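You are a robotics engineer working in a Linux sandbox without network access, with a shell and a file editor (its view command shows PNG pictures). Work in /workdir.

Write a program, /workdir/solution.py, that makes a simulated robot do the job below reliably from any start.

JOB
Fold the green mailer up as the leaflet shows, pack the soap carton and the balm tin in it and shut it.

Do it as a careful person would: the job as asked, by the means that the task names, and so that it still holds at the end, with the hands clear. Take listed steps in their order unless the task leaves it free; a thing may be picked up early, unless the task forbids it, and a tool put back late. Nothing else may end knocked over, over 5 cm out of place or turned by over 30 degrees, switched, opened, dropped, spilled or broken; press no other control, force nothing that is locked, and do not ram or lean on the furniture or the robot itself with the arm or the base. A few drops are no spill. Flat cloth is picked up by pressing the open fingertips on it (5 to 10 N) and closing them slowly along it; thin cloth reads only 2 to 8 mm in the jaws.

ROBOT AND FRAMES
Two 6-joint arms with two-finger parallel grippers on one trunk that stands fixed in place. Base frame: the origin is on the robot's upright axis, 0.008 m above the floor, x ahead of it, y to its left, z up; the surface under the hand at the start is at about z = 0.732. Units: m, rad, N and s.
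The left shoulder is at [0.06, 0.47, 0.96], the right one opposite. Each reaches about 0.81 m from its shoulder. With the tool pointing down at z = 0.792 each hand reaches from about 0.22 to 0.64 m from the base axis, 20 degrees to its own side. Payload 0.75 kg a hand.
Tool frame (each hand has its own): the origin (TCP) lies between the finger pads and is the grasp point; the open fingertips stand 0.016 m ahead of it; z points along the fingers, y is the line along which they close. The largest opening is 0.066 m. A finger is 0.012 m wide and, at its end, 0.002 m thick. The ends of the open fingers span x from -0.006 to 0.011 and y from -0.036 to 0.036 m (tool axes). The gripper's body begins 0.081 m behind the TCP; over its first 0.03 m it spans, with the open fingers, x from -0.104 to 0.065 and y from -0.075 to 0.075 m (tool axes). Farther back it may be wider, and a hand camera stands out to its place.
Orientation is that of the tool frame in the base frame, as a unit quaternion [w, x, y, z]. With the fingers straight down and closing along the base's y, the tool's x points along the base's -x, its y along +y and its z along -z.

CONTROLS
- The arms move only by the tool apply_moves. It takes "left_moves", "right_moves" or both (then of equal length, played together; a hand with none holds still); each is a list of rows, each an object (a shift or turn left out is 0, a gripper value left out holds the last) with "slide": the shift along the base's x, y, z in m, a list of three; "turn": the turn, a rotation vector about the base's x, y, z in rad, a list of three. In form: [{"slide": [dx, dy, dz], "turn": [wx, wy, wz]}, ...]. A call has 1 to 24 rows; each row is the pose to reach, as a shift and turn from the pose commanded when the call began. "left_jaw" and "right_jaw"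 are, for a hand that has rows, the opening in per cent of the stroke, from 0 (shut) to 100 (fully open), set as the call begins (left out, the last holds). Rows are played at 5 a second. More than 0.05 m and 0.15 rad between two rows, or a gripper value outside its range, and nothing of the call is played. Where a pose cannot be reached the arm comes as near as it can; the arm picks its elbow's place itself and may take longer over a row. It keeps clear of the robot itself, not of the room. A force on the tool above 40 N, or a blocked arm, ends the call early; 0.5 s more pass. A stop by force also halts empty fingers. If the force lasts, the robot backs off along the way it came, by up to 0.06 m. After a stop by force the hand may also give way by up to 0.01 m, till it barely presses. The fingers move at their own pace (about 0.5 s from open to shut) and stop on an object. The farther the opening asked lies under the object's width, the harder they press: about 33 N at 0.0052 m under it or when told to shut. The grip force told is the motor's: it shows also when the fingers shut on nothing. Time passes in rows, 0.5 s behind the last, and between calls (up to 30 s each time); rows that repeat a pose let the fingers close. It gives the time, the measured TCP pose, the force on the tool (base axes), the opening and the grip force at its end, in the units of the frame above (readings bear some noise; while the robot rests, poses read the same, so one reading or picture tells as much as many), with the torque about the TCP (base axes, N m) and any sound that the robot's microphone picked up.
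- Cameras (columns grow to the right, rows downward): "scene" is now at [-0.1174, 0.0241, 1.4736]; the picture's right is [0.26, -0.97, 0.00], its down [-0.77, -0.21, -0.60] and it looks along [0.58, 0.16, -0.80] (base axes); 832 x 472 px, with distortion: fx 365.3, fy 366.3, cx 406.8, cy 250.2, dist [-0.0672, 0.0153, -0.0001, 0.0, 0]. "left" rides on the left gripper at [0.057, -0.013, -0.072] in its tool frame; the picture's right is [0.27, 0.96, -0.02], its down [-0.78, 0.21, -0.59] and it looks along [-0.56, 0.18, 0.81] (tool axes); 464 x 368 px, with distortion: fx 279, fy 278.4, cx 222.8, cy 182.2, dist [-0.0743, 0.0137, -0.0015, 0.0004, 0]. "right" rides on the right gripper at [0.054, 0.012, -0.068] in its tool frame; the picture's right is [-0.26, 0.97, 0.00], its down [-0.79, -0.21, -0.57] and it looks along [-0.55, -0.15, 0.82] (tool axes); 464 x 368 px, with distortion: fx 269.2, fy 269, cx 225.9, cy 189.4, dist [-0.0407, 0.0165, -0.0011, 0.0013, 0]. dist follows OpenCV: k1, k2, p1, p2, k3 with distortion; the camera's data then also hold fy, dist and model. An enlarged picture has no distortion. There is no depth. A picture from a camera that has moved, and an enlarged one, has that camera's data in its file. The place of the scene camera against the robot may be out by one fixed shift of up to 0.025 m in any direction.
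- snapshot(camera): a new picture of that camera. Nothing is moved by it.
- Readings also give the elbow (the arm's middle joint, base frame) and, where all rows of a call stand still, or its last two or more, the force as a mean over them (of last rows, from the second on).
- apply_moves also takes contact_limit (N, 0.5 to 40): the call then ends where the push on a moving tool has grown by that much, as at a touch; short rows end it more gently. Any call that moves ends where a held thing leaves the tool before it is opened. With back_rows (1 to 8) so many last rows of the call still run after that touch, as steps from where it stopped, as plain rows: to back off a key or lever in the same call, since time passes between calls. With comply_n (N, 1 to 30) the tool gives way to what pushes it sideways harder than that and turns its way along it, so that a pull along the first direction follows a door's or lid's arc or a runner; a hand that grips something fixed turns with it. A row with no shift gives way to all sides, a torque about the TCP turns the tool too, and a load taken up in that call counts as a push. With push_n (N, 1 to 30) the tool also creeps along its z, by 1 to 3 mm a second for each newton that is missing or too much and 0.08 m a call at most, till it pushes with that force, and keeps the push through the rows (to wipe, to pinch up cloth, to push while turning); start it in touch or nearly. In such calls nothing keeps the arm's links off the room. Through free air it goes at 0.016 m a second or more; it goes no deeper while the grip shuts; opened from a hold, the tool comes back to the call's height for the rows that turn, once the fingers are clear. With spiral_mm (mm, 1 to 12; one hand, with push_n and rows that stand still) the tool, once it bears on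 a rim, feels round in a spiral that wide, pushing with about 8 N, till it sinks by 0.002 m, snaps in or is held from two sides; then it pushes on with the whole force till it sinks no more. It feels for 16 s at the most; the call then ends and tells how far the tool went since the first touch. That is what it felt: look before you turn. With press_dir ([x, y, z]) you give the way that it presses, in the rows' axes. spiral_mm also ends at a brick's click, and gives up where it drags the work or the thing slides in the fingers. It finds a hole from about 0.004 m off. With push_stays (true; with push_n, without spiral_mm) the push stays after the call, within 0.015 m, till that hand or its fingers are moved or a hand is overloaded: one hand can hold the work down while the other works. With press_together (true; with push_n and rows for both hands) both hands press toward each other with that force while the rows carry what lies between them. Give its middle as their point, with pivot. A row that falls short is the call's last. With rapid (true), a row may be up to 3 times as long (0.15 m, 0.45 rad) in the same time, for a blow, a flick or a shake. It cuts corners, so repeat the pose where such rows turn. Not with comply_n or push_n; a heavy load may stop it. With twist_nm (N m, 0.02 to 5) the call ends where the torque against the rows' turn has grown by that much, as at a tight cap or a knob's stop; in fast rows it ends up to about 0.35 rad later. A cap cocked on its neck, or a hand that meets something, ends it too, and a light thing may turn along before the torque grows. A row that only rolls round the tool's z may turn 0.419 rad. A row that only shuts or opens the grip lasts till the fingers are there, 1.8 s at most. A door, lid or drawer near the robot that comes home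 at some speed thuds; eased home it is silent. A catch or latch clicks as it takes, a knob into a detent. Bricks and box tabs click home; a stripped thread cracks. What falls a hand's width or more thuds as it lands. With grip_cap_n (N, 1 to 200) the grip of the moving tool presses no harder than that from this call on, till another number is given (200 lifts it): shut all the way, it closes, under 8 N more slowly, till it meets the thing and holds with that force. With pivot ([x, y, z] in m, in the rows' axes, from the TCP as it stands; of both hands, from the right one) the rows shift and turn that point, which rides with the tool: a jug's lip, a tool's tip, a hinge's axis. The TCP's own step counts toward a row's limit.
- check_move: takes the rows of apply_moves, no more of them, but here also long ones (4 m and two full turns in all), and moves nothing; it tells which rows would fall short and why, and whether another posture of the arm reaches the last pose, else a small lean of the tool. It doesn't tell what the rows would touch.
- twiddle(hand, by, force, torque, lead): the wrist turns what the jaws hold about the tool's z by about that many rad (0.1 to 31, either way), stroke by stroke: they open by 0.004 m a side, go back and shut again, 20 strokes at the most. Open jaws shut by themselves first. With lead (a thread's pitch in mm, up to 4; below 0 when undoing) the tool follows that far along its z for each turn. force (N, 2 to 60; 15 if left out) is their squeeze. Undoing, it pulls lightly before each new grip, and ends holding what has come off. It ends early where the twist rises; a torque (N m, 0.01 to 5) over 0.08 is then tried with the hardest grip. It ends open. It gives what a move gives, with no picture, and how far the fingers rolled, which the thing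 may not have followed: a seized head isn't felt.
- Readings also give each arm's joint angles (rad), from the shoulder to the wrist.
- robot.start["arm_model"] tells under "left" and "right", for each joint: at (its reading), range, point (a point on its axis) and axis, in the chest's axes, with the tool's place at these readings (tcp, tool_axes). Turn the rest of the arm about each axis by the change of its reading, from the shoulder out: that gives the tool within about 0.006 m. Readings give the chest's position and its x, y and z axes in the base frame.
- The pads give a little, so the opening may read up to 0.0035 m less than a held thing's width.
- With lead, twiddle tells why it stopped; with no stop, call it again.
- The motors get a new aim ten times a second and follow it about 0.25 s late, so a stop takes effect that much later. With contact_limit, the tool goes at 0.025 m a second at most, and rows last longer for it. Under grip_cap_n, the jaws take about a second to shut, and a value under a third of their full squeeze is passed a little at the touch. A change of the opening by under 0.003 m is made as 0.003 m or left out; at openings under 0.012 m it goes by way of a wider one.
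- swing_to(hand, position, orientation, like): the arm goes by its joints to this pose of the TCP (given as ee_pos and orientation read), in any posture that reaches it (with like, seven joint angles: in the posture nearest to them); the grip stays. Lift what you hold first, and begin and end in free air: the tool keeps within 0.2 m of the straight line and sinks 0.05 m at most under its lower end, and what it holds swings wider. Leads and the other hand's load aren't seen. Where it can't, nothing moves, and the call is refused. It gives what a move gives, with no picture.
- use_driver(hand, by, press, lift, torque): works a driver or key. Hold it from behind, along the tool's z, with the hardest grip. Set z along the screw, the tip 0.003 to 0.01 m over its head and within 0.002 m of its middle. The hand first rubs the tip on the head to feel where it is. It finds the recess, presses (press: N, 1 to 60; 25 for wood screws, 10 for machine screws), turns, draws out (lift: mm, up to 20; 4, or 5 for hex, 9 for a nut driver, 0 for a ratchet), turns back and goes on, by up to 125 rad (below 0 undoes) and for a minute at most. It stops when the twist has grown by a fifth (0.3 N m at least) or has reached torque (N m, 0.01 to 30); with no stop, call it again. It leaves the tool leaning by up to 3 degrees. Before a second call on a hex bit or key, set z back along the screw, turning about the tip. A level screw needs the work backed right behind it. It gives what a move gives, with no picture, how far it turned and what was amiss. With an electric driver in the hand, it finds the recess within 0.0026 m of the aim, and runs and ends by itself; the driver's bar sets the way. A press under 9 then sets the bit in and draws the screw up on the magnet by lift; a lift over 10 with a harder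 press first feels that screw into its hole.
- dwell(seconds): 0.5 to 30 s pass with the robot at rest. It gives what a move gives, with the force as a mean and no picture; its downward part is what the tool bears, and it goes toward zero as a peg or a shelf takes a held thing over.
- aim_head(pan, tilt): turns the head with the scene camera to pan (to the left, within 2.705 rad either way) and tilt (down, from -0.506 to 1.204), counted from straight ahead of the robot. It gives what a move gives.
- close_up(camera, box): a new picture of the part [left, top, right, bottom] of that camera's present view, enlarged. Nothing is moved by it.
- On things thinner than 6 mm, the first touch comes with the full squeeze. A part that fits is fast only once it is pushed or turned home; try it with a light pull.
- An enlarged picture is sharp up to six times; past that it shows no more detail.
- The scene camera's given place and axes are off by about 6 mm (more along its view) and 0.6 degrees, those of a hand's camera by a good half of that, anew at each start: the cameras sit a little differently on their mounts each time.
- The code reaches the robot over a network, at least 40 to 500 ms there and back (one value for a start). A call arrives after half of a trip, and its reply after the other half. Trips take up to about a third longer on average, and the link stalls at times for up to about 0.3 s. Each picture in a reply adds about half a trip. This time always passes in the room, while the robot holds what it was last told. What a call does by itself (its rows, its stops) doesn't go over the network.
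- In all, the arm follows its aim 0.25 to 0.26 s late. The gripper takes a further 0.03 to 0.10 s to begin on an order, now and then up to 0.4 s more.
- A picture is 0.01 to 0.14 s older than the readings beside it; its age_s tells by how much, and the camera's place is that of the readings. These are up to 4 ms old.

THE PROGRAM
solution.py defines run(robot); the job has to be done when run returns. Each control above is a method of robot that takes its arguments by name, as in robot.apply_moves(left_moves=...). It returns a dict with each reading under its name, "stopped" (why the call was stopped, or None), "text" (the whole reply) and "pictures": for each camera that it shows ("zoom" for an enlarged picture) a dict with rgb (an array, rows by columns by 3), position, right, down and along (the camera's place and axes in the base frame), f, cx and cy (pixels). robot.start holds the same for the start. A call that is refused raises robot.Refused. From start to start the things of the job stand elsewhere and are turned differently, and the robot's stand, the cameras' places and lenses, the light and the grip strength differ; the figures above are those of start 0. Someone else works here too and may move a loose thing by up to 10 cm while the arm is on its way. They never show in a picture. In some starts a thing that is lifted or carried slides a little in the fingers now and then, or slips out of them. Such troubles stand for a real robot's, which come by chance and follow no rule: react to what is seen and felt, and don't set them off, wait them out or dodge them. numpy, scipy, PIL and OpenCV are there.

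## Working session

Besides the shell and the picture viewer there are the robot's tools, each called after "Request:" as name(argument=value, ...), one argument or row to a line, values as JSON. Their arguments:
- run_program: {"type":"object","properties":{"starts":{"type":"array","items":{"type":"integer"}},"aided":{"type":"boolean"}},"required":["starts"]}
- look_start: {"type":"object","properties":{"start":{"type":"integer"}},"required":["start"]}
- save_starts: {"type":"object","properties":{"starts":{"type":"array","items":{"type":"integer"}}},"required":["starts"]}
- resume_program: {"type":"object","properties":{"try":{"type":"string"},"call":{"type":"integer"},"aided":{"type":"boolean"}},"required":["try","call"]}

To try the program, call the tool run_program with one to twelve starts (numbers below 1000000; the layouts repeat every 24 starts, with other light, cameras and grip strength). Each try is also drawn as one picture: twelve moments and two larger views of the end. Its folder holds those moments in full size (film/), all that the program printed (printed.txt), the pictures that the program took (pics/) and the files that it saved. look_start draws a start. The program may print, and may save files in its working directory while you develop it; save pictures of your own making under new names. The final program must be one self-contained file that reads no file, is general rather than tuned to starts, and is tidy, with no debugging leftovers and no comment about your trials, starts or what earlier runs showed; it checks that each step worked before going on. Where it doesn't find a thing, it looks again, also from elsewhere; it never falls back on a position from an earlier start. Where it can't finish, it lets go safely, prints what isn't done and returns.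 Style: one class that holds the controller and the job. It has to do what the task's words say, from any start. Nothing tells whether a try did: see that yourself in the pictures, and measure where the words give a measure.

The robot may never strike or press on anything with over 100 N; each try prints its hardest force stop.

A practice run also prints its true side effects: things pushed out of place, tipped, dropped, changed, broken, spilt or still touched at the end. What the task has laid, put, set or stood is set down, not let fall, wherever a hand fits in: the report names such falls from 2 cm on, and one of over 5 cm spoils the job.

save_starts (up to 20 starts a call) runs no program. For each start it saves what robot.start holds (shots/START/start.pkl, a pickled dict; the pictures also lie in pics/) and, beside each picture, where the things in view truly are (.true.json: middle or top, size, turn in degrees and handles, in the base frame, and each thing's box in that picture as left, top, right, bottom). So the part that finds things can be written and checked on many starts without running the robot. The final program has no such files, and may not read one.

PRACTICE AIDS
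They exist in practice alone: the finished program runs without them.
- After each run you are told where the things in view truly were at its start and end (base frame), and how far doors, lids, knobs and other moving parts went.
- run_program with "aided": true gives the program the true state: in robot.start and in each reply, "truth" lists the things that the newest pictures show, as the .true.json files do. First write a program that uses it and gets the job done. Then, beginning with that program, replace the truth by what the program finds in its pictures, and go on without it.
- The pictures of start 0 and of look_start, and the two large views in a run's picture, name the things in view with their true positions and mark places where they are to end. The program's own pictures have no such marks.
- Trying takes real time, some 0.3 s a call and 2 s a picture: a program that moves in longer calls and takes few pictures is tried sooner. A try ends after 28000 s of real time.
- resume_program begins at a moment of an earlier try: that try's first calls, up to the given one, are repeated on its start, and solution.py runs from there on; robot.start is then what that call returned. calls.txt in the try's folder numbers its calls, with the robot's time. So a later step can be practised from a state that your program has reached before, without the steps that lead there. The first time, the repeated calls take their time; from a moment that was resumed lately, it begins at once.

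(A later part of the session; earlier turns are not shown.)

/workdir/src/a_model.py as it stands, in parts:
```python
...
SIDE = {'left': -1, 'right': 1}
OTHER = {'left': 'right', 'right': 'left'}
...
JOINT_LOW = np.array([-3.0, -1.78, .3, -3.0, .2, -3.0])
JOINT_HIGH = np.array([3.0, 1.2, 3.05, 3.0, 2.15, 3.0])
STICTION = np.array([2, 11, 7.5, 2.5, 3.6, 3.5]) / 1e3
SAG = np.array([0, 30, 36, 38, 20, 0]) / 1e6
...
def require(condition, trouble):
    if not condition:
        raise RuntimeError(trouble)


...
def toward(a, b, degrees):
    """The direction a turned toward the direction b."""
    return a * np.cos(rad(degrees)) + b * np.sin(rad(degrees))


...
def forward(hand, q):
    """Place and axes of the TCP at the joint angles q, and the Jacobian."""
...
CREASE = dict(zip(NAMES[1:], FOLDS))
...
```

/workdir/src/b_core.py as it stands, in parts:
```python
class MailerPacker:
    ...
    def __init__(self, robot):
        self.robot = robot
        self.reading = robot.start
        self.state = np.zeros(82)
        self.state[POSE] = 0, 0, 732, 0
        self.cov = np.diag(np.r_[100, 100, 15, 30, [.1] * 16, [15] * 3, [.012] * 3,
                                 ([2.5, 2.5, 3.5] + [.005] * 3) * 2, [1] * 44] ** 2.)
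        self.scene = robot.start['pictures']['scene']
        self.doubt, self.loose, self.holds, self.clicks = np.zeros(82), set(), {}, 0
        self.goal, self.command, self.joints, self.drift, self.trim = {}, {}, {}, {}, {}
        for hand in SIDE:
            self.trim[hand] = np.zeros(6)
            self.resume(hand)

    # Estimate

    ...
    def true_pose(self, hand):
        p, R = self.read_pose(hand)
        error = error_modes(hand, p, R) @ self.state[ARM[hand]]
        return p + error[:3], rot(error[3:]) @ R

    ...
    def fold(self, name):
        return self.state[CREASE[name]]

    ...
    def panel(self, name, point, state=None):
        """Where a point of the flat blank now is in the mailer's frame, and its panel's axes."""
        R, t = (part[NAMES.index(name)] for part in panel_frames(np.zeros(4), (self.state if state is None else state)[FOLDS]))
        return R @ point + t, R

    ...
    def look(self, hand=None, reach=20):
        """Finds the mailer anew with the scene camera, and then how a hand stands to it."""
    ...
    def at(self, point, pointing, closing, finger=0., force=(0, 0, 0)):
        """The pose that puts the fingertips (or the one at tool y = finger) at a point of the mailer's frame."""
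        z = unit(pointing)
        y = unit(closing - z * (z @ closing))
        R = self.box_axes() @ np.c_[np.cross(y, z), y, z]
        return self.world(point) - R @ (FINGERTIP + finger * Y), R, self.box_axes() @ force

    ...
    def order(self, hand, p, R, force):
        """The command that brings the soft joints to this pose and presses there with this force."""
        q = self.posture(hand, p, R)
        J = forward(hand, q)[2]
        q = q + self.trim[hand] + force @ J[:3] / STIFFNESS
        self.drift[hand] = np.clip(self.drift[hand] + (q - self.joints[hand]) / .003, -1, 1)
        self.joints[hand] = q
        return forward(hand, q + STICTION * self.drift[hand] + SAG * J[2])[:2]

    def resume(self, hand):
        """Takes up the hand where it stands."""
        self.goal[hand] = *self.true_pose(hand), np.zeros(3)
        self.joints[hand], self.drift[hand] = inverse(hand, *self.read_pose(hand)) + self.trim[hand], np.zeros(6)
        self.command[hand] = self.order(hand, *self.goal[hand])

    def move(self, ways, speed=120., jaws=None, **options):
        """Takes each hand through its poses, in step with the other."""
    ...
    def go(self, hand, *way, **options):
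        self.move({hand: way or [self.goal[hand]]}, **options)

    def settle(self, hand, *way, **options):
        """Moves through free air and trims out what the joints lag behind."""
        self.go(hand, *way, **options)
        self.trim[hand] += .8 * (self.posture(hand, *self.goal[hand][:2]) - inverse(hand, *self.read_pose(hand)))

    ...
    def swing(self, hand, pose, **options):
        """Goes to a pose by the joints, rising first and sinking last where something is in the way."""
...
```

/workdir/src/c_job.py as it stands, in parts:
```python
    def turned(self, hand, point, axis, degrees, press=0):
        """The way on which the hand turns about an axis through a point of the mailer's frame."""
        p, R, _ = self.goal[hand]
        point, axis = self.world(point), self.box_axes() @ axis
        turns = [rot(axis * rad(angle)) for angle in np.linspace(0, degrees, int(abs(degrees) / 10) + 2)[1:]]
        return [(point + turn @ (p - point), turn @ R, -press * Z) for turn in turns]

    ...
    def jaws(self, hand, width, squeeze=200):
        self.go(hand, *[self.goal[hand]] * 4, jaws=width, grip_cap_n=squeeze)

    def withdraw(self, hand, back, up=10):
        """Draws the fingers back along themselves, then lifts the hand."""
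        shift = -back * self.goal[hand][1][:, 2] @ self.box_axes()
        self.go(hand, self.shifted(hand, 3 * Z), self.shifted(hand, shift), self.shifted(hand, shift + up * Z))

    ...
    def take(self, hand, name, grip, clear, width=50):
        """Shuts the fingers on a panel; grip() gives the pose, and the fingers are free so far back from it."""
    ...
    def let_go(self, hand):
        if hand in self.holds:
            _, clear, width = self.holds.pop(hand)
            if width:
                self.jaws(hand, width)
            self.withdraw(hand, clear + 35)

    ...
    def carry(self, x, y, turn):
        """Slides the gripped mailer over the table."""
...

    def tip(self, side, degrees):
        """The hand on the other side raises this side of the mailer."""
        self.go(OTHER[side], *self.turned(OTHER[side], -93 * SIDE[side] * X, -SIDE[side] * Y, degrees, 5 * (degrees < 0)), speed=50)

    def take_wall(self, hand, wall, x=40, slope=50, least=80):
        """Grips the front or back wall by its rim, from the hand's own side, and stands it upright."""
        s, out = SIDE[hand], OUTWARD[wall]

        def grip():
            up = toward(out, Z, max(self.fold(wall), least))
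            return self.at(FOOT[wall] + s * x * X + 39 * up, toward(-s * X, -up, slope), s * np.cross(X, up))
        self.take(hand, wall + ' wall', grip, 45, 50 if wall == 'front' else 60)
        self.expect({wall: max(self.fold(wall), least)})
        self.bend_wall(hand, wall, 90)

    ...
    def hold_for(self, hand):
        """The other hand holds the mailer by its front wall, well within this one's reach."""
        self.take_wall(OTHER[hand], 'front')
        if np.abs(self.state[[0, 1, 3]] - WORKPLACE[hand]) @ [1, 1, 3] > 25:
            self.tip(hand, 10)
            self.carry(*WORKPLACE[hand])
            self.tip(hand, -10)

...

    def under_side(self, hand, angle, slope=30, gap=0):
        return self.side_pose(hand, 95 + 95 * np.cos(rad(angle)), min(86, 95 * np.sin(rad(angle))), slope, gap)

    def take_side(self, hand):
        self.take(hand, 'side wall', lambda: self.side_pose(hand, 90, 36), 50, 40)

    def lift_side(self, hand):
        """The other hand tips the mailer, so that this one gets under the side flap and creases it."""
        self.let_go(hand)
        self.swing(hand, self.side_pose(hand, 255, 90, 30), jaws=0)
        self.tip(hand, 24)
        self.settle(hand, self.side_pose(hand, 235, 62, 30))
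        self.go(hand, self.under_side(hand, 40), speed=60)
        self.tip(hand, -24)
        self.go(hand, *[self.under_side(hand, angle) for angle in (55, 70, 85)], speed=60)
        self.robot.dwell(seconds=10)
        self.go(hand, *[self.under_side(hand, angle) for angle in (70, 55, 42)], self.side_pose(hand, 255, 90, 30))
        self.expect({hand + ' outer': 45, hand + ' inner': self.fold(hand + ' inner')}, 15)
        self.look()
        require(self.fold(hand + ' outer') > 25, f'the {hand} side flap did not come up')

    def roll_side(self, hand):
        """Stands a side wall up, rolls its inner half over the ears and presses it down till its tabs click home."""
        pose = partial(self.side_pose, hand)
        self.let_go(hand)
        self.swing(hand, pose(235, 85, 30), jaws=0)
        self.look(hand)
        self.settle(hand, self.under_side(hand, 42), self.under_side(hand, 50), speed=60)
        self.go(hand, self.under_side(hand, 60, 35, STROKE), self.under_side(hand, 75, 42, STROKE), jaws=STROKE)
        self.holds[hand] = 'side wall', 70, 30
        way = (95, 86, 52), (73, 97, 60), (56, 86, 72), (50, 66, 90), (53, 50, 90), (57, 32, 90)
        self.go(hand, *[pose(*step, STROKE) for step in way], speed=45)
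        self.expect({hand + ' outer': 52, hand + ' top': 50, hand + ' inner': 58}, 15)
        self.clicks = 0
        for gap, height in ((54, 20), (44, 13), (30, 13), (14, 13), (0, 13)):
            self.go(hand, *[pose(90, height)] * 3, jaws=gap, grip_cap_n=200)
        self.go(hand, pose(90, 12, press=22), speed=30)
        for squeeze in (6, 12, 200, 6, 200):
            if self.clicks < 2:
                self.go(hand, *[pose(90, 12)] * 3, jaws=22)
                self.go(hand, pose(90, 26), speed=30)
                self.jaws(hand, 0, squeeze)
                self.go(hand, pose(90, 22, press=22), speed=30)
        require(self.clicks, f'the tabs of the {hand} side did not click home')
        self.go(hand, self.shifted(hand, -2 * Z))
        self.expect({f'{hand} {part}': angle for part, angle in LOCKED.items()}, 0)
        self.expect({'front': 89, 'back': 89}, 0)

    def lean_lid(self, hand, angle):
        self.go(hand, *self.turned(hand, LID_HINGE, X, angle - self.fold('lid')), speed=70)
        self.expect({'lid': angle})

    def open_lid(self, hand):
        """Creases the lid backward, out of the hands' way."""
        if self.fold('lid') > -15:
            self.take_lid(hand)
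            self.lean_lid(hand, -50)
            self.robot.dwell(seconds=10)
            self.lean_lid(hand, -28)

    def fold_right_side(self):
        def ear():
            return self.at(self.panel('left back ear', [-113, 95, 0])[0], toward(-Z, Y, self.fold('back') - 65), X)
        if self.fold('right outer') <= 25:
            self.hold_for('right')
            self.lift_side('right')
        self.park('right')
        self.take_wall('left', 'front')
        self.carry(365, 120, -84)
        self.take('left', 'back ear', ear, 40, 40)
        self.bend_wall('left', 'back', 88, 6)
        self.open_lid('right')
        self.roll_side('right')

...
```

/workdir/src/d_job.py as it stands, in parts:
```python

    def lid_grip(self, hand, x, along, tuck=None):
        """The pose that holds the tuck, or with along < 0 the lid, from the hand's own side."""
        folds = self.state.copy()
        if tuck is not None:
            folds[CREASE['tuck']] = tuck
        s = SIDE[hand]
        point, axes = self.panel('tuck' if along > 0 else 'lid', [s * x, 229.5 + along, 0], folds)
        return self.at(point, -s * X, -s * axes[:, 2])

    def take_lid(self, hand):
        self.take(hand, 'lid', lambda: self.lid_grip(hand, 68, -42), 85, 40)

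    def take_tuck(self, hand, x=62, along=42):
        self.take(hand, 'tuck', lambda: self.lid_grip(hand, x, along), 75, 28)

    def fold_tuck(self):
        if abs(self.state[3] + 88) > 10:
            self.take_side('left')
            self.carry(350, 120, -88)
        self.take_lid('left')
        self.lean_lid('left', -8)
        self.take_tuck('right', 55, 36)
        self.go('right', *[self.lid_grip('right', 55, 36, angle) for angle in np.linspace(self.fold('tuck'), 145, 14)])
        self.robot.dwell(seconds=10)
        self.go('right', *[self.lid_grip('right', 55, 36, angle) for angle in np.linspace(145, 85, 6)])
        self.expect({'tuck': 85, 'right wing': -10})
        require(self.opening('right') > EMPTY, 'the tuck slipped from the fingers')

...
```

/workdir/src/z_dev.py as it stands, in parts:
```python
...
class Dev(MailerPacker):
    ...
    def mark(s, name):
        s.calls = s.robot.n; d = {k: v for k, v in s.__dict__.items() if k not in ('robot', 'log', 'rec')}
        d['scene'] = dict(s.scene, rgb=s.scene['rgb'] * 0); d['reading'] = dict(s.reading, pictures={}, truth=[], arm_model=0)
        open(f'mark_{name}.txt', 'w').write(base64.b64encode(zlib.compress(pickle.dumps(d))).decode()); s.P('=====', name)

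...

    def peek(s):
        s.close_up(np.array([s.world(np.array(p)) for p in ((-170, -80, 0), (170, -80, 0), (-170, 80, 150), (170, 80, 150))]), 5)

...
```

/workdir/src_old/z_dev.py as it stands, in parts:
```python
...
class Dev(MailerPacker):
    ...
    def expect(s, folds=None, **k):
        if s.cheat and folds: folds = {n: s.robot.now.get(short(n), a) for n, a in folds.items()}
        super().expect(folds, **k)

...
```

Request:
resume_program(
  try="067_start10",
  call=235,
  aided=true,
)

```text
start 10: the program ran to its end; ended at 601 s after 28 calls; force stops 0; side effects: order box lid is still touched; order box right dust is still touched; order box left back ear is still touched; order box right inner is still touched; picture: runs/068_start10/film.png
truly, at the start (base frame, m): green mailer middle [0.331, 0.165, 0.737], turned -88.0 degrees; soap carton middle [0.331, -0.12, 0.755], turned 168.0 degrees; green mailer inside top [0.335, 0.165, 0.738], turned -88.0 degrees; balm tin middle [0.357, -0.193, 0.754], turned -92.0 degrees; order board middle [0.344, -0.174, 0.74], turned -168.0 degrees; green mailer right inner wall middle [0.337, -0.029, 0.737], turned to 0.0 degrees (shut 90.0, open 0.0); green mailer right wall top middle [0.336, 0.005, 0.737], turned to 0.0 degrees (shut 90.0, open 0.0); green mailer left outer wall middle [0.327, 0.29, 0.737], turned to -0.0 degrees (shut 90.0, open 0.0); green mailer left back ear middle [0.414, 0.283, 0.737], turned to 0.0 degrees (shut 90.0, open 0.0); green mailer back wall middle [0.419, 0.168, 0.737], turned to -0.0 degrees (shut 90.0, open 0.0); green mailer right outer wall middle [0.335, 0.04, 0.737], turned to -0.0 degrees (shut 90.0, open 0.0); green mailer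 left wall top middle [0.326, 0.325, 0.737], turned to 0.0 degrees (shut 90.0, open 0.0); green mailer left front ear middle [0.241, 0.277, 0.737], turned to -0.0 degrees (shut 90.0, open 0.0); green mailer front wall middle [0.243, 0.163, 0.737], turned to 0.0 degrees (shut 90.0, open 0.0); green mailer left inner wall middle [0.325, 0.359, 0.737], turned to 0.0 degrees (shut 90.0, open 0.0); green mailer right front ear middle [0.248, 0.048, 0.737], turned to -0.0 degrees (shut 90.0, open 0.0)
truly, at the end (base frame, m): green mailer middle [0.378, 0.119, 0.737], turned -82.0 degrees; soap carton middle [0.331, -0.12, 0.755], turned 168.0 degrees; green mailer inside top [0.382, 0.12, 0.738], turned -82.0 degrees; balm tin middle [0.357, -0.193, 0.754], turned -92.0 degrees; green mailer right lid wing middle [0.455, 0.024, 0.855], turned to 1.2 degrees (shut 90.0, open 0.0); green mailer left back ear middle [0.397, 0.214, 0.768], turned to 87.8 degrees (shut 90.0, open 0.0); green mailer left outer wall middle [0.361, 0.243, 0.742], turned to 8.9 degrees (shut 90.0, open 0.0); green mailer left front ear middle [0.331, 0.202, 0.77], turned to 93.6 degrees (shut 90.0, open 0.0); green mailer left lid wing middle [0.426, 0.232, 0.855], turned to 0.1 degrees (shut 90.0, open 0.0); green mailer left wall top middle [0.356, 0.277, 0.747], turned to 0.5 degrees (shut 90.0, open 0.0); green mailer left inner wall middle [0.354, 0.294, 0.776], turned to 53.7 degrees (shut 90.0, open 0.0); green mailer lid middle [0.441, 0.128, 0.855], turned to -5.0 degrees (shut 90.0, open 0.0); green mailer back wall middle [0.435, 0.127, 0.769], turned to 88.8 degrees (shut 90.0, open 0.0); green mailer right back ear middle [0.422, 0.032, 0.768], turned to 85.2 degrees (shut 90.0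, open 0.0); green mailer right inner wall middle [0.4, -0.04, 0.812], turned to 1.3 degrees (shut 90.0, open 0.0); green mailer tuck flap middle [0.441, 0.128, 0.936], turned to 19.1 degrees (shut 90.0, open 0.0)
truly, parts that move: green mailer right inner wall turns from 90 (shut) to 0 (open) degrees: 0 at the start, 0 to 7 on the way, 1.3 at the end; green mailer right wall top turns from 90 (shut) to 0 (open) degrees: 0 at the start, 0 to 7.9 on the way, 1.2 at the end; green mailer left outer wall turns from 90 (shut) to 0 (open) degrees: -0 at the start, -0 to 23.2 on the way, 8.9 at the end; green mailer left back ear turns from 90 (shut) to 0 (open) degrees: 0 at the start, -1.8 to 143.7 on the way, 87.8 at the end; green mailer back wall turns from 90 (shut) to 0 (open) degrees: -0 at the start, -0 to 135.8 on the way, 88.8 at the end; green mailer right outer wall turns from 90 (shut) to 0 (open) degrees: -0 at the start, -0.2 to 83.1 on the way, 45.5 at the end; green mailer left wall top turns from 90 (shut) to 0 (open) degrees: 0 at the start, 0 to 1 on the way, 0.5 at the end; green mailer left front ear turns from 90 (shut) to 0 (open) degrees: -0 at the start, -6.7 to 160.5 on the way, 93.6 at the end
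```

```bash
cd /workdir && ./lg 200 | grep -E '!|=====| fit|lean_lid'
```

```text
245 fit 219/242 365,185,733,-90 off 9,-0,3,-0 t0 f=90 b=62 tuck=19 LfE=93 LbE=85 Lo=0(#9) Li=54 RfE=86 RbE=93 Ro=44 Ri=5
252 fit 240/285 367,118,733,-84 off 8,0,3,0 t0 f=82 b=64 tuck=19 LfE=95 LbE=85 Lo=0(#9) Li=58 RfE=93 RbE=89 Ro=44 Ri=5
259 fit 210/236 368,119,733,-83 off 8,0,3,0 t0 f=83 b=89 tuck=20 LfE=95 LbE=89 Lo=0(#9) Li=58 RfE=92 RbE=94 Ro=44 Ri=4
263 !ERR the fingers are caught at the lid
```

```bash
cd /workdir && python3 - <<'E'
p='src/d_job.py'; s=open(p).read()
a=s.index("    def lid_grip("); b=s.index("    def fold_tuck(")
s=s[:a]+'''    def tuck_grip(self, hand, x, along, angle=None):
        """The pose that holds the tuck from the hand's own side, as it is or folded to an angle."""
        folds, s = self.state.copy(), SIDE[hand]
        if angle is not None:
            folds[CREASE['tuck']] = angle
        point, axes = self.panel('tuck', [s * x, 229.5 + along, 0], folds)
        return self.at(point, -s * X, -s * axes[:, 2])

    def take_tuck(self, hand, x=62, along=42):
        self.take(hand, 'tuck', lambda: self.tuck_grip(hand, x, along), 75, 28)

'''+s[b:]
s=s.replace("lid_grip","tuck_grip")
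open(p,'w').write(s)
p='src/c_job.py'; s=open(p).read()
s=s.replace("    def lean_lid(",'''    def take_lid(self, hand):
        def grip():
            point, axes = self.panel('lid', [SIDE[hand] * 66, 195, 0])
            return self.at(point, toward(-SIDE[hand] * X, -axes[:, 1], 30), SIDE[hand] * axes[:, 2])
        self.take(hand, 'lid', grip, 70, 44)

    def lean_lid(''')
open(p,'w').write(s)
E
./mk a1; python3 dry.py 10 | grep -v '^$' | grep -v '^=' | tail -n +5
```

```text
 221 lean_lid right {'q1': 1.44, 'q2': 0.2} [ 34.  83.  11.  73.  85. -38.]
 223 lean_lid right {'q1': 1.21, 'q2': 0.25} [ 37.  69.  28.  66.  73. -59.]
 224 jaws right {'q1': 1.21} [ 37.  69.  28.  66.  73. -59.]
 225 withdraw right {'q1': 1.21} [ 27.  57.  40.  66.  81. -63.]
```

```bash
cd /workdir && sed -i 's/-axes\[:, 1\], 30), SIDE/-axes[:, 1], 16), SIDE/; s/self.carry(365, 120, -84)/self.carry(345, 120, -87)/' src/c_job.py; ./mk a1; python3 dry.py 10 | grep -v '^$' | grep -v '^=' | tail -n +4; ./mk a1 067 fold_ear_right_front
```

```text
 211 take left {'tuck/hull4': '21/23:9 22/23:2 23/23:0'} [-51.  11. 121.  29.  38. 104.]
067_start10 call 235
```

Request:
resume_program(
  try="067_start10",
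  call=235,
  aided=true,
)

```text
start 10: the program ran to its end; ended at 649 s after 47 calls; force stops 1, the hardest at 40 N; side effects: order box is still touched; order box left back ear is still touched; order box right inner is still touched; picture: runs/069_start10/film.png
truly, at the start (base frame, m): green mailer middle [0.331, 0.165, 0.737], turned -88.0 degrees; soap carton middle [0.331, -0.12, 0.755], turned 168.0 degrees; green mailer inside top [0.335, 0.165, 0.738], turned -88.0 degrees; balm tin middle [0.357, -0.193, 0.754], turned -92.0 degrees; order board middle [0.344, -0.174, 0.74], turned -168.0 degrees; green mailer right inner wall middle [0.337, -0.029, 0.737], turned to 0.0 degrees (shut 90.0, open 0.0); green mailer right wall top middle [0.336, 0.005, 0.737], turned to 0.0 degrees (shut 90.0, open 0.0); green mailer left outer wall middle [0.327, 0.29, 0.737], turned to -0.0 degrees (shut 90.0, open 0.0); green mailer left back ear middle [0.414, 0.283, 0.737], turned to 0.0 degrees (shut 90.0, open 0.0); green mailer back wall middle [0.419, 0.168, 0.737], turned to -0.0 degrees (shut 90.0, open 0.0); green mailer right outer wall middle [0.335, 0.04, 0.737], turned to -0.0 degrees (shut 90.0, open 0.0); green mailer left wall top middle [0.326, 0.325, 0.737], turned to 0.0 degrees (shut 90.0, open 0.0); green mailer left front ear middle [0.241, 0.277, 0.737], turned to -0.0 degrees (shut 90.0, open 0.0); green mailer front wall middle [0.243, 0.163, 0.737], turned to 0.0 degrees (shut 90.0, open 0.0); green mailer left inner wall middle [0.325, 0.359, 0.737], turned to 0.0 degrees (shut 90.0, open 0.0); green mailer right front ear middle [0.248, 0.048, 0.737], turned to -0.0 degrees (shut 90.0, open 0.0)
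truly, at the end (base frame, m): green mailer middle [0.348, 0.119, 0.737], turned -90.0 degrees; soap carton middle [0.331, -0.12, 0.755], turned 168.0 degrees; green mailer inside top [0.352, 0.119, 0.739], turned -90.0 degrees; balm tin middle [0.357, -0.193, 0.754], turned -92.0 degrees; green mailer right outer wall middle [0.348, 0.025, 0.769], turned to 89.8 degrees (shut 90.0, open 0.0); green mailer right inner wall middle [0.348, 0.033, 0.771], turned to 108.1 degrees (shut 90.0, open 0.0); green mailer left back ear middle [0.38, 0.208, 0.768], turned to 91.2 degrees (shut 90.0, open 0.0); green mailer right back ear middle [0.38, 0.029, 0.767], turned to 89.5 degrees (shut 90.0, open 0.0); green mailer right wall top middle [0.348, 0.029, 0.801], turned to 69.5 degrees (shut 90.0, open 0.0); green mailer right front ear middle [0.314, 0.028, 0.77], turned to 89.5 degrees (shut 90.0, open 0.0); green mailer left front ear middle [0.313, 0.207, 0.77], turned to 93.6 degrees (shut 90.0, open 0.0); green mailer left outer wall middle [0.348, 0.243, 0.742], turned to 8.5 degrees (shut 90.0, open 0.0); green mailer left wall top middle [0.348, 0.278, 0.747], turned to 0.5 degrees (shut 90.0, open 0.0); green mailer left lid wing middle [0.43, 0.224, 0.85], turned to 0.1 degrees (shut 90.0, open 0.0); green mailer left inner wall middle [0.348, 0.295, 0.775], turned to 53.7 degrees (shut 90.0, open 0.0); green mailer back wall middle [0.405, 0.119, 0.769], turned to 89.3 degrees (shut 90.0, open 0.0)
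truly, parts that move: green mailer right inner wall turns from 90 (shut) to 0 (open) degrees: 0 at the start, 0 to 111.1 on the way, 108.1 at the end; green mailer right wall top turns from 90 (shut) to 0 (open) degrees: 0 at the start, 0 to 91.9 on the way, 69.5 at the end; green mailer left outer wall turns from 90 (shut) to 0 (open) degrees: -0 at the start, -0 to 23.1 on the way, 8.5 at the end; green mailer left back ear turns from 90 (shut) to 0 (open) degrees: 0 at the start, 0 to 95.4 on the way, 91.2 at the end; green mailer back wall turns from 90 (shut) to 0 (open) degrees: -0 at the start, -0 to 89.3 on the way, 89.3 at the end; green mailer right outer wall turns from 90 (shut) to 0 (open) degrees: -0 at the start, -0 to 90 on the way, 89.8 at the end; green mailer left wall top turns from 90 (shut) to 0 (open) degrees: 0 at the start, 0 to 0.6 on the way, 0.5 at the end; green mailer left front ear turns from 90 (shut) to 0 (open) degrees: -0 at the start, -0 to 93.6 on the way, 93.6 at the end
```

```bash
cd /workdir && ./lg 200 | grep -E '!|=====| fit|lean_lid' | tail -n +4
```

```text
265 lean_lid r 65,114,115 e-1,-2,4 F8,-16,6 w1.9 g30 M357,117,-86,t0 LbE=88 LfE=94 Li=54 Lo=9 RbE=85 b=89 f=84 lid=-47 tuck=19
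267 lean_lid r 66,94,131 e0,0,0 F-10,17,0 w1.9 g30 M357,118,-86,t0 LbE=88 LfE=94 Li=54 Lo=9 RbE=85 b=89 f=84 lid=-28 tuck=19
271 fit 213/233 348,118,733,-86 off 9,0,3,0 t0 f=82 b=89 lid=-29 tuck=21 LfE=94 LbE=89 Lo=0(#9) Li=58 RfE=94 RbE=98 Ro=43 Ri=5
282 roll_side r 92,-3,5 e0,0,0 F-4,2,2 w21.6 g0 M348,119,-90,t0 LbE=91 LfE=94 Li=54 Lo=8 RbE=90 RfE=90 Ri=108 Ro=90 Rt=70 b=89 !stopped in row 2 (right hand): the force on the tool passed its limit at
282 !ERR stopped in row 2 (right hand): the force on the tool passed its limit at 40 N (the readings are from after the stop); the commanded pose is now the measured one
```

```bash
cd /workdir && ./lg 160 | sed 's/L[io]=[0-9]*//g; s/[LR][bf]E=[89][0-9]//g' | awk '($1>=272)' | grep -v ' fit' | tr -s ' '
```

```text
272 handfit 112/124 [-0.1 1.2 0. ]
273 roll_side r 157,1,72 e1,1,-1 F1,1,-8 w0.0 g23 M357,118,-86,t0 Ro=49 b=89
274 roll_side r 140,0,62 e-1,0,0 F1,1,-9 w65.6 g0 M356,118,-87,t0 Ro=75 b=89
275 roll_side r 86,-1,39 e-4,-1,7 F-4,1,6 w65.9 g0 M346,126,-93,t0 Ri=49 Ro=90 Rt=90
276 roll_side r 87,-3,23 e-3,-3,3 F3,-2,6 w54.0 g1 M346,125,-93,t0 Ri=66 Ro=90 Rt=91 b=89
277 roll_side r 87,-3,17 e-3,-3,4 F5,-4,6 w44.3 g1 M347,124,-92,t0 Ri=71 Ro=89 Rt=92 b=89
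278 roll_side r 85,-3,17 e-5,-3,4 F3,-2,5 w30.5 g0 M346,119,-91,t0 Ri=74 Ro=89 Rt=90 b=89
279 roll_side r 87,-1,17 e-3,-1,4 F6,-3,6 w15.4 g8 M347,118,-90,t0 Ri=100 Ro=90 Rt=72 b=89
280 roll_side r 89,2,17 e-1,2,4 F-10,5,7 w8.6 g24 M348,119,-90,t0 Ri=111 Ro=90 Rt=69 b=89
281 roll_side r 89,2,16 e-1,2,4 F2,-1,25 w8.6 g24 M348,119,-90,t0 Ri=110 Ro=90 Rt=70 b=89
282 roll_side r 92,-3,5 e0,0,0 F-4,2,2 w21.6 g0 M348,119,-90,t0 Ri=108 Ro=90 Rt=70 b=89 !stopped in row 2 (right hand): t
282 !ERR stopped in row 2 (right hand): the force on the tool passed its limit at 40 N (the readings are from after the stop); the commanded pose is now the mea
```

```bash
cd /workdir && python3 - <<'E'
p='src/c_job.py'; s=open(p).read()
a=s.index("        self.clicks = 0\n"); b=s.index("        self.expect({f'{hand} {part}'")
s=s[:a]+'''        self.clicks = 0
        for gap, height in ((54, 20), (44, 13), (30, 13), (14, 13)):
            self.go(hand, *[pose(90, height)] * 3, jaws=gap, grip_cap_n=200)
        self.lock_side(hand)

    def lock_side(self, hand):
        """Strokes down the doubled wall with a light pinch till its tabs click into their slots."""
        pose = partial(self.side_pose, hand, 90)
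        for squeeze in (8, 12, 5, 15, 10):
            self.go(hand, *[pose(15)] * 3, pose(28), jaws=15, speed=30)
            self.jaws(hand, 0, squeeze)
            self.go(hand, pose(20, press=8), pose(10, press=5 + 1.3 * squeeze), speed=20)
            self.resume(hand)
            self.go(hand)
            if self.clicks > 1:
                break
        require(self.clicks, f'the tabs of the {hand} side did not click home')
'''+s[b:]
s=s.replace("            self.resume(hand)\n            self.go(hand)\n","            self.relax(hand)\n").replace(" and presses it down till its tabs click home."," and locks it.")
s=s.replace("    def withdraw(",'''    def relax(self, hand):
        self.go(hand, (*self.true_pose(hand), 0 * Z), speed=40)

    def withdraw(''')
open(p,'w').write(s)
p='src/z_dev.py'; s=open(p).read()
s=s.replace("    def peek(","    def lock_side(s, hand):\n        s.mark('pinch_' + hand); super().lock_side(hand)\n\n    def peek(")
open(p,'w').write(s)
E
./mk a1 067 fold_ear_right_front
```

```text
067_start10 call 235
```

Request:
resume_program(
  try="067_start10",
  call=235,
  aided=true,
)

```text
start 10: the program ran to its end; ended at 607 s after 30 calls; force stops 0; side effects: order box lid is still touched; order box left back ear is still touched; picture: runs/070_start10/film.png
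truly, at the start (base frame, m): green mailer middle [0.331, 0.165, 0.737], turned -88.0 degrees; soap carton middle [0.331, -0.12, 0.755], turned 168.0 degrees; green mailer inside top [0.335, 0.165, 0.738], turned -88.0 degrees; balm tin middle [0.357, -0.193, 0.754], turned -92.0 degrees; order board middle [0.344, -0.174, 0.74], turned -168.0 degrees; green mailer right inner wall middle [0.337, -0.029, 0.737], turned to 0.0 degrees (shut 90.0, open 0.0); green mailer right wall top middle [0.336, 0.005, 0.737], turned to 0.0 degrees (shut 90.0, open 0.0); green mailer left outer wall middle [0.327, 0.29, 0.737], turned to -0.0 degrees (shut 90.0, open 0.0); green mailer left back ear middle [0.414, 0.283, 0.737], turned to 0.0 degrees (shut 90.0, open 0.0); green mailer back wall middle [0.419, 0.168, 0.737], turned to -0.0 degrees (shut 90.0, open 0.0); green mailer right outer wall middle [0.335, 0.04, 0.737], turned to -0.0 degrees (shut 90.0, open 0.0); green mailer left wall top middle [0.326, 0.325, 0.737], turned to 0.0 degrees (shut 90.0, open 0.0); green mailer left front ear middle [0.241, 0.277, 0.737], turned to -0.0 degrees (shut 90.0, open 0.0); green mailer front wall middle [0.243, 0.163, 0.737], turned to 0.0 degrees (shut 90.0, open 0.0); green mailer left inner wall middle [0.325, 0.359, 0.737], turned to 0.0 degrees (shut 90.0, open 0.0); green mailer right front ear middle [0.248, 0.048, 0.737], turned to -0.0 degrees (shut 90.0, open 0.0)
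truly, at the end (base frame, m): green mailer middle [0.356, 0.12, 0.737], turned -86.0 degrees; soap carton middle [0.331, -0.12, 0.755], turned 168.0 degrees; green mailer inside top [0.36, 0.12, 0.738], turned -86.0 degrees; balm tin middle [0.357, -0.193, 0.754], turned -92.0 degrees; green mailer left back ear middle [0.382, 0.212, 0.768], turned to 88.4 degrees (shut 90.0, open 0.0); green mailer right lid wing middle [0.462, 0.022, 0.838], turned to 1.2 degrees (shut 90.0, open 0.0); green mailer left outer wall middle [0.347, 0.244, 0.742], turned to 8.8 degrees (shut 90.0, open 0.0); green mailer left front ear middle [0.315, 0.205, 0.77], turned to 93.6 degrees (shut 90.0, open 0.0); green mailer left wall top middle [0.345, 0.278, 0.747], turned to 0.5 degrees (shut 90.0, open 0.0); green mailer lid middle [0.454, 0.127, 0.838], turned to -44.7 degrees (shut 90.0, open 0.0); green mailer left inner wall middle [0.343, 0.295, 0.775], turned to 53.7 degrees (shut 90.0, open 0.0); green mailer left lid wing middle [0.447, 0.232, 0.838], turned to 0.1 degrees (shut 90.0, open 0.0); green mailer tuck flap middle [0.507, 0.131, 0.901], turned to 19.2 degrees (shut 90.0, open 0.0); green mailer back wall middle [0.414, 0.124, 0.769], turned to 88.3 degrees (shut 90.0, open 0.0); green mailer front wall middle [0.297, 0.115, 0.768], turned to 83.5 degrees (shut 90.0, open 0.0); green mailer right back ear middle [0.396, 0.03, 0.768], turned to 85.0 degrees (shut 90.0, open 0.0)
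truly, parts that move: green mailer right inner wall turns from 90 (shut) to 0 (open) degrees: 0 at the start, 0 to 7.1 on the way, 1.3 at the end; green mailer right wall top turns from 90 (shut) to 0 (open) degrees: 0 at the start, 0 to 8 on the way, 1.2 at the end; green mailer left outer wall turns from 90 (shut) to 0 (open) degrees: -0 at the start, -0 to 23 on the way, 8.8 at the end; green mailer left back ear turns from 90 (shut) to 0 (open) degrees: 0 at the start, 0 to 88.4 on the way, 88.4 at the end; green mailer back wall turns from 90 (shut) to 0 (open) degrees: -0 at the start, -0 to 88.4 on the way, 88.3 at the end; green mailer right outer wall turns from 90 (shut) to 0 (open) degrees: -0 at the start, -0 to 82.9 on the way, 45.1 at the end; green mailer left wall top turns from 90 (shut) to 0 (open) degrees: 0 at the start, 0 to 0.6 on the way, 0.5 at the end; green mailer left front ear turns from 90 (shut) to 0 (open) degrees: -0 at the start, -0 to 93.6 on the way, 93.6 at the end
```

```bash
cd /workdir && ./lg 200 | awk '$1>=275' | sed 's/[LR][bf]E=[89][0-9]//g' | tr -s ' ' | grep -E '!|=====| fit|lock_side|relax'
```

```text
(no output)
```

```bash
cd /workdir && ./lg 400 | tail -4; tail -2 runs/070*/calls.txt | cut -c1-300; python3 -c "
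import pickle; m=pickle.load(open('shots/10/start.pkl','rb'))['arm_model']['right']; print([j['range'] for j in m['joints']] if 'joints' in m else m)"
```

```text
263 take r 65,63,141 e-1,0,1 F8,-10,5 w44.3 g0 M358,120,-85,t0 LbE=88 LfE=94 Li=54 Lo=9 RbE=85 b=88 f=84 tuck=19
264 jaws r 65,64,142 e-1,2,2 F5,-6,4 w1.9 g30 M358,120,-85,t0 LbE=88 LfE=94 Li=54 Lo=9 RbE=85 b=88 f=84 tuck=19
265 lean_lid r 65,113,118 e-1,-3,8 F7,-15,8 w1.9 g30 M356,120,-86,t0 LbE=88 LfE=94 Li=54 Lo=9 RbE=85 b=88 f=84 lid=-45 tuck=19 !right hand out of reach, approached as far as the arm can: row 10 (row 10: joint 2 at its end (1 is at the shoulder); short by 0.005 m and 0.035 rad)
265 !ERR a pose is out of reach
264 604.3 s apply_moves
265 607.0 s apply_moves
{'at': [0.90583, 0.27506, 0.0, 1.30062, -0.0007, 1.58266, 0.90042], 'range': [[-3.05433, 3.05433], [-1.81514, 1.22173], [0.0, 0.0], [0.03491, 3.10669], [-3.05433, 3.05433], [-1.8326, 2.19911], [-3.05433, 3.05433]], 'point': [[0.06, -0.47, -0.048], [0.06, -0.47, 0.0], [0.06, -0.47, 0.0], [0.1457, -0.3608, 0.2725], [0.2691, -0.2034, 0.2716], [0.3308, -0.1247, 0.2711], [0.3297, -0.1261, 0.1664]], 'axis': [[0.0, 0.0, 1.0], [-0.7869, 0.6171, 0.0], [0.0, 0.0, 0.0], [-0.7869, 0.6171, 0.0], [0.6171, 0.7869, -0.0049], [-0.7869, 0.6171, -0.0007], [-0.0098, -0.0136, -0.9999]], 'slides': [False, False, False, False, False, False, False], 'tcp': [0.3289, -0.1274, 0.0714], 'tool_axes': [[-0.9999, -0.0045, 0.0091], [-0.0046, 0.9999, -0.0135], [-0.009, -0.0136, -0.9999]]}
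```

```bash
cd /workdir && python3 - <<'E'
p='src/b_core.py'; s=open(p).read()
s=s.replace("return forward(hand, q + STICTION * self.drift[hand] + SAG * J[2])[:2]","return forward(hand, np.clip(q + STICTION * self.drift[hand] + SAG * J[2], -JOINT_HIGH, JOINT_HIGH))[:2]")
open(p,'w').write(s)
p='src/a_model.py'; s=open(p).read()
s=s.replace("JOINT_HIGH = np.array([3.0, 1.2, 3.05, 3.0, 2.15, 3.0])","JOINT_HIGH = np.array([3.0, 1.19, 3.05, 3.0, 2.15, 3.0])")
open(p,'w').write(s)
p='src/c_job.py'; s=open(p).read()
s=s.replace("-axes[:, 1], 16), SIDE","-axes[:, 1], 13), SIDE").replace("self.carry(345, 120, -87)","self.carry(335, 115, -88)").replace("self.lean_lid(hand, -50)","self.lean_lid(hand, -48)").replace("[SIDE[hand] * 66, 195, 0]","[SIDE[hand] * 68, 202, 0]")
open(p,'w').write(s)
E
./mk a1; python3 dry.py 10 | grep -v '^$' | grep -v '^=' | tail -n +4; ./mk a1 067 fold_ear_right_front
```

```text
 211 take left {'tuck/hull4': '21/23:9 22/23:1 23/23:0'} [-53.  10. 122.  29.  38. 104.]
067_start10 call 235
```

Request:
resume_program(
  try="067_start10",
  call=235,
  aided=true,
)

```text
start 10: the program ran to its end; ended at 696 s after 63 calls; force stops 0; side effects: order box is still touched; order box right side is still touched; order box right inner is still touched; picture: runs/071_start10/film.png
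truly, at the start (base frame, m): green mailer middle [0.331, 0.165, 0.737], turned -88.0 degrees; soap carton middle [0.331, -0.12, 0.755], turned 168.0 degrees; green mailer inside top [0.335, 0.165, 0.738], turned -88.0 degrees; balm tin middle [0.357, -0.193, 0.754], turned -92.0 degrees; order board middle [0.344, -0.174, 0.74], turned -168.0 degrees; green mailer right inner wall middle [0.337, -0.029, 0.737], turned to 0.0 degrees (shut 90.0, open 0.0); green mailer right wall top middle [0.336, 0.005, 0.737], turned to 0.0 degrees (shut 90.0, open 0.0); green mailer left outer wall middle [0.327, 0.29, 0.737], turned to -0.0 degrees (shut 90.0, open 0.0); green mailer left back ear middle [0.414, 0.283, 0.737], turned to 0.0 degrees (shut 90.0, open 0.0); green mailer back wall middle [0.419, 0.168, 0.737], turned to -0.0 degrees (shut 90.0, open 0.0); green mailer right outer wall middle [0.335, 0.04, 0.737], turned to -0.0 degrees (shut 90.0, open 0.0); green mailer left wall top middle [0.326, 0.325, 0.737], turned to 0.0 degrees (shut 90.0, open 0.0); green mailer left front ear middle [0.241, 0.277, 0.737], turned to -0.0 degrees (shut 90.0, open 0.0); green mailer front wall middle [0.243, 0.163, 0.737], turned to 0.0 degrees (shut 90.0, open 0.0); green mailer left inner wall middle [0.325, 0.359, 0.737], turned to 0.0 degrees (shut 90.0, open 0.0); green mailer right front ear middle [0.248, 0.048, 0.737], turned to -0.0 degrees (shut 90.0, open 0.0)
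truly, at the end (base frame, m): green mailer middle [0.401, 0.112, 0.737], turned -98.0 degrees; soap carton middle [0.331, -0.12, 0.755], turned 168.0 degrees; green mailer inside top [0.405, 0.111, 0.738], turned -98.0 degrees; balm tin middle [0.357, -0.193, 0.754], turned -92.0 degrees; green mailer right outer wall middle [0.388, 0.02, 0.769], turned to 90.1 degrees (shut 90.0, open 0.0); green mailer right inner wall middle [0.389, 0.026, 0.77], turned to 100.1 degrees (shut 90.0, open 0.0); green mailer right back ear middle [0.42, 0.018, 0.768], turned to 89.7 degrees (shut 90.0, open 0.0); green mailer right front ear middle [0.356, 0.027, 0.768], turned to 89.7 degrees (shut 90.0, open 0.0); green mailer right wall top middle [0.389, 0.023, 0.801], turned to 80.3 degrees (shut 90.0, open 0.0); green mailer back wall middle [0.457, 0.104, 0.769], turned to 88.7 degrees (shut 90.0, open 0.0); green mailer front wall middle [0.343, 0.12, 0.768], turned to 87.9 degrees (shut 90.0, open 0.0); green mailer left inner wall middle [0.424, 0.287, 0.773], turned to 55.2 degrees (shut 90.0, open 0.0); green mailer right lid wing middle [0.468, -0.003, 0.85], turned to 1.2 degrees (shut 90.0, open 0.0); green mailer left wall top middle [0.422, 0.27, 0.745], turned to 0.3 degrees (shut 90.0, open 0.0); green mailer lid middle [0.482, 0.101, 0.849], turned to -24.9 degrees (shut 90.0, open 0.0); green mailer left outer wall middle [0.417, 0.236, 0.741], turned to 7.2 degrees (shut 90.0, open 0.0)
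truly, parts that move: green mailer right inner wall turns from 90 (shut) to 0 (open) degrees: 0 at the start, 0 to 109.4 on the way, 100.1 at the end; green mailer right wall top turns from 90 (shut) to 0 (open) degrees: 0 at the start, 0 to 92.1 on the way, 80.3 at the end; green mailer left outer wall turns from 90 (shut) to 0 (open) degrees: -0 at the start, -0 to 23.2 on the way, 7.2 at the end; green mailer left back ear turns from 90 (shut) to 0 (open) degrees: 0 at the start, 0 to 94.7 on the way, 85.2 at the end; green mailer back wall turns from 90 (shut) to 0 (open) degrees: -0 at the start, -0 to 88.8 on the way, 88.7 at the end; green mailer right outer wall turns from 90 (shut) to 0 (open) degrees: -0 at the start, -0 to 90.3 on the way, 90.1 at the end; green mailer left wall top turns from 90 (shut) to 0 (open) degrees: 0 at the start, 0 to 2.4 on the way, 0.3 at the end; green mailer left front ear turns from 90 (shut) to 0 (open) degrees: -0 at the start, -0 to 93.6 on the way, 93.6 at the end
```

```bash
cd /workdir && ./lg 200 | awk '$1>=265' | sed 's/[LR][bf]E=[89][0-9]//g' | tr -s ' ' | grep -E '!|=====| fit|lock_side|relax'
```

```text
271 fit 216/239 340,112,733,-86 off 8,-0,3,0 t0 f=82 b=89 lid=-27 tuck=21 Lo=0(#9) Li=58 RbE=77 Ro=43 Ri=5
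279 ===== pinch_right
280 lock_side r 89,-4,24 e-1,-4,-4 F-13,8,-9 w15.1 g4 M337,110,-91,t2 Li=54 Lo=9 Ri=102 Ro=90 Rt=72 b=89
282 lock_side r 91,-6,5 e1,-6,-5 F-2,0,16 w10.0 g4 M337,111,-90,t0 Li=54 Lo=9 Ri=100 Ro=90 Rt=80 b=89 !heard: click, click
283 relax r 91,-5,5 e0,0,0 F-10,6,-6 w8.9 g15 M337,111,-90,t0 Li=54 Lo=9 Ri=100 Ro=90 Rt=80 b=89
283 ===== fold_right_side
288 fit 142/206 324,112,733,-88 off 9,-0,3,0 t0 lid=-28 tuck=20 Li=58
298 fit 198/230 391,112,733,-98 off 10,-0,3,-0 t0 lid=-28 tuck=22 Lo=6 Li=57
298 !ERR the left side flap did not come up
```

```bash
cd /workdir && python3 - <<'E'
p='src/c_job.py'; s=open(p).read()
a=s.index("    def under_side("); b=s.index("    def take_side(")
s=s[:a]+s[b:]
a=s.index("    def lift_side("); b=s.index("    def lock_side(")
s=s[:a]+'''    def lift_side(self, hand):
        """The other hand tips the mailer, so that this one gets under the side flap and creases it."""
        pose = partial(self.side_pose, hand, slope=32)
        self.let_go(hand)
        self.swing(hand, pose(255, 90), jaws=0)
        self.go(OTHER[hand], *self.tipped(hand, 24), speed=50)
        self.settle(hand, pose(235, 62), pose(152, 56), speed=80)
        down = self.tipped(hand, -24)
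        self.move({OTHER[hand]: down, hand: [pose(out, 54) for out in np.linspace(142, 120, len(down))]}, speed=50)
        self.go(hand, pose(99, 56), speed=50)
        self.robot.dwell(seconds=10)
        self.go(hand, pose(160, 54), pose(255, 90))
        self.expect({hand + ' outer': 48}, 15)
        self.look()
        require(self.fold(hand + ' outer') > 25, f'the {hand} side flap did not come up')

    def roll_side(self, hand):
        """Stands a side wall up, rolls its inner half over the ears and locks it."""
        pose = partial(self.side_pose, hand)
        self.let_go(hand)
        self.swing(hand, pose(235, 85, 32), jaws=0)
        self.look(hand)
        self.settle(hand, pose(170, 58, 32), pose(150, 66, 32), speed=60)
        self.go(hand, pose(138, 80, 36, 52), pose(120, 82, 42, 52), jaws=52, speed=60)
        self.holds[hand] = 'side wall', 70, 30
        way = (95, 84, 48), (63, 90, 54), (48, 70, 70), (50, 52, 90), (57, 32, 90)
        self.go(hand, *[pose(*step, 52) for step in way], speed=45)
        self.expect({hand + ' outer': 52, hand + ' top': 50, hand + ' inner': 58}, 15)
        self.clicks = 0
        for gap, height in ((52, 20), (42, 14), (28, 14), (15, 14)):
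            self.go(hand, *[pose(90, height)] * 3, jaws=gap, grip_cap_n=200)
        self.lock_side(hand)

'''+s[b:]
a=s.index("    def tip("); b=s.index("    def take_wall(")
s=s[:a]+'''    def tipped(self, side, degrees):
        """The way on which the hand on the other side raises this side of the mailer."""
        return self.turned(OTHER[side], -93 * SIDE[side] * X, -SIDE[side] * Y, degrees, 5 * (degrees < 0))

'''+s[b:]
s=s.replace("self.tip(hand, 10)","self.go(OTHER[hand], *self.tipped(hand, 10), speed=50)").replace("self.tip(hand, -10)","self.go(OTHER[hand], *self.tipped(hand, -10), speed=50)")
open(p,'w').write(s)
E
./mk a1; python3 dry.py 10 | grep -v '^$' | grep -v '^=' | tail -n +4; ./mk a1 071 fold_right_side
```

```text
 210 take left {'tuck/hull4': '21/23:9 22/23:1 23/23:0'} [-53.  10. 122.  29.  38. 104.]
071_start10 call 283
```

Request:
resume_program(
  try="071_start10",
  call=283,
  aided=true,
)

```text
start 10: the program ran to its end; ended at 754 s after 44 calls; force stops 0; side effects: order box right side is still touched; order box right inner is still touched; order box left side is still touched; order box left inner is still touched; picture: runs/072_start10/film.png
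truly, at the start (base frame, m): green mailer middle [0.331, 0.165, 0.737], turned -88.0 degrees; soap carton middle [0.331, -0.12, 0.755], turned 168.0 degrees; green mailer inside top [0.335, 0.165, 0.738], turned -88.0 degrees; balm tin middle [0.357, -0.193, 0.754], turned -92.0 degrees; order board middle [0.344, -0.174, 0.74], turned -168.0 degrees; green mailer right inner wall middle [0.337, -0.029, 0.737], turned to 0.0 degrees (shut 90.0, open 0.0); green mailer right wall top middle [0.336, 0.005, 0.737], turned to 0.0 degrees (shut 90.0, open 0.0); green mailer left outer wall middle [0.327, 0.29, 0.737], turned to -0.0 degrees (shut 90.0, open 0.0); green mailer left back ear middle [0.414, 0.283, 0.737], turned to 0.0 degrees (shut 90.0, open 0.0); green mailer back wall middle [0.419, 0.168, 0.737], turned to -0.0 degrees (shut 90.0, open 0.0); green mailer right outer wall middle [0.335, 0.04, 0.737], turned to -0.0 degrees (shut 90.0, open 0.0); green mailer left wall top middle [0.326, 0.325, 0.737], turned to 0.0 degrees (shut 90.0, open 0.0); green mailer left front ear middle [0.241, 0.277, 0.737], turned to -0.0 degrees (shut 90.0, open 0.0); green mailer front wall middle [0.243, 0.163, 0.737], turned to 0.0 degrees (shut 90.0, open 0.0); green mailer left inner wall middle [0.325, 0.359, 0.737], turned to 0.0 degrees (shut 90.0, open 0.0); green mailer right front ear middle [0.248, 0.048, 0.737], turned to -0.0 degrees (shut 90.0, open 0.0)
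truly, at the end (base frame, m): green mailer middle [0.398, 0.115, 0.737], turned -97.0 degrees; soap carton middle [0.331, -0.12, 0.755], turned 168.0 degrees; green mailer inside top [0.402, 0.115, 0.739], turned -97.0 degrees; balm tin middle [0.357, -0.193, 0.754], turned -92.0 degrees; green mailer left outer wall middle [0.41, 0.207, 0.769], turned to 90.4 degrees (shut 90.0, open 0.0); green mailer left inner wall middle [0.409, 0.201, 0.772], turned to 118.8 degrees (shut 90.0, open 0.0); green mailer right outer wall middle [0.386, 0.022, 0.769], turned to 89.8 degrees (shut 90.0, open 0.0); green mailer right inner wall middle [0.387, 0.029, 0.77], turned to 100.1 degrees (shut 90.0, open 0.0); green mailer left front ear middle [0.378, 0.208, 0.768], turned to 89.9 degrees (shut 90.0, open 0.0); green mailer left back ear middle [0.442, 0.2, 0.768], turned to 89.9 degrees (shut 90.0, open 0.0); green mailer left wall top middle [0.41, 0.204, 0.802], turned to 60.8 degrees (shut 90.0, open 0.0); green mailer right front ear middle [0.355, 0.03, 0.768], turned to 89.5 degrees (shut 90.0, open 0.0); green mailer right wall top middle [0.387, 0.026, 0.801], turned to 80.2 degrees (shut 90.0, open 0.0); green mailer back wall middle [0.455, 0.108, 0.769], turned to 89.0 degrees (shut 90.0, open 0.0); green mailer front wall middle [0.341, 0.123, 0.768], turned to 88.5 degrees (shut 90.0, open 0.0); green mailer right lid wing middle [0.465, 0.0, 0.85], turned to 1.2 degrees (shut 90.0, open 0.0)
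truly, parts that move: green mailer right inner wall turns from 90 (shut) to 0 (open) degrees: 0 at the start, 0 to 109.4 on the way, 100.1 at the end; green mailer right wall top turns from 90 (shut) to 0 (open) degrees: 0 at the start, 0 to 92.1 on the way, 80.2 at the end; green mailer left outer wall turns from 90 (shut) to 0 (open) degrees: -0 at the start, -0 to 90.5 on the way, 90.4 at the end; green mailer left back ear turns from 90 (shut) to 0 (open) degrees: 0 at the start, 0 to 94.7 on the way, 89.9 at the end; green mailer back wall turns from 90 (shut) to 0 (open) degrees: -0 at the start, -0 to 89 on the way, 89 at the end; green mailer right outer wall turns from 90 (shut) to 0 (open) degrees: -0 at the start, -0 to 90.4 on the way, 89.8 at the end; green mailer left wall top turns from 90 (shut) to 0 (open) degrees: 0 at the start, 0 to 60.9 on the way, 60.8 at the end; green mailer left front ear turns from 90 (shut) to 0 (open) degrees: -0 at the start, -0 to 93.6 on the way, 89.9 at the end
```

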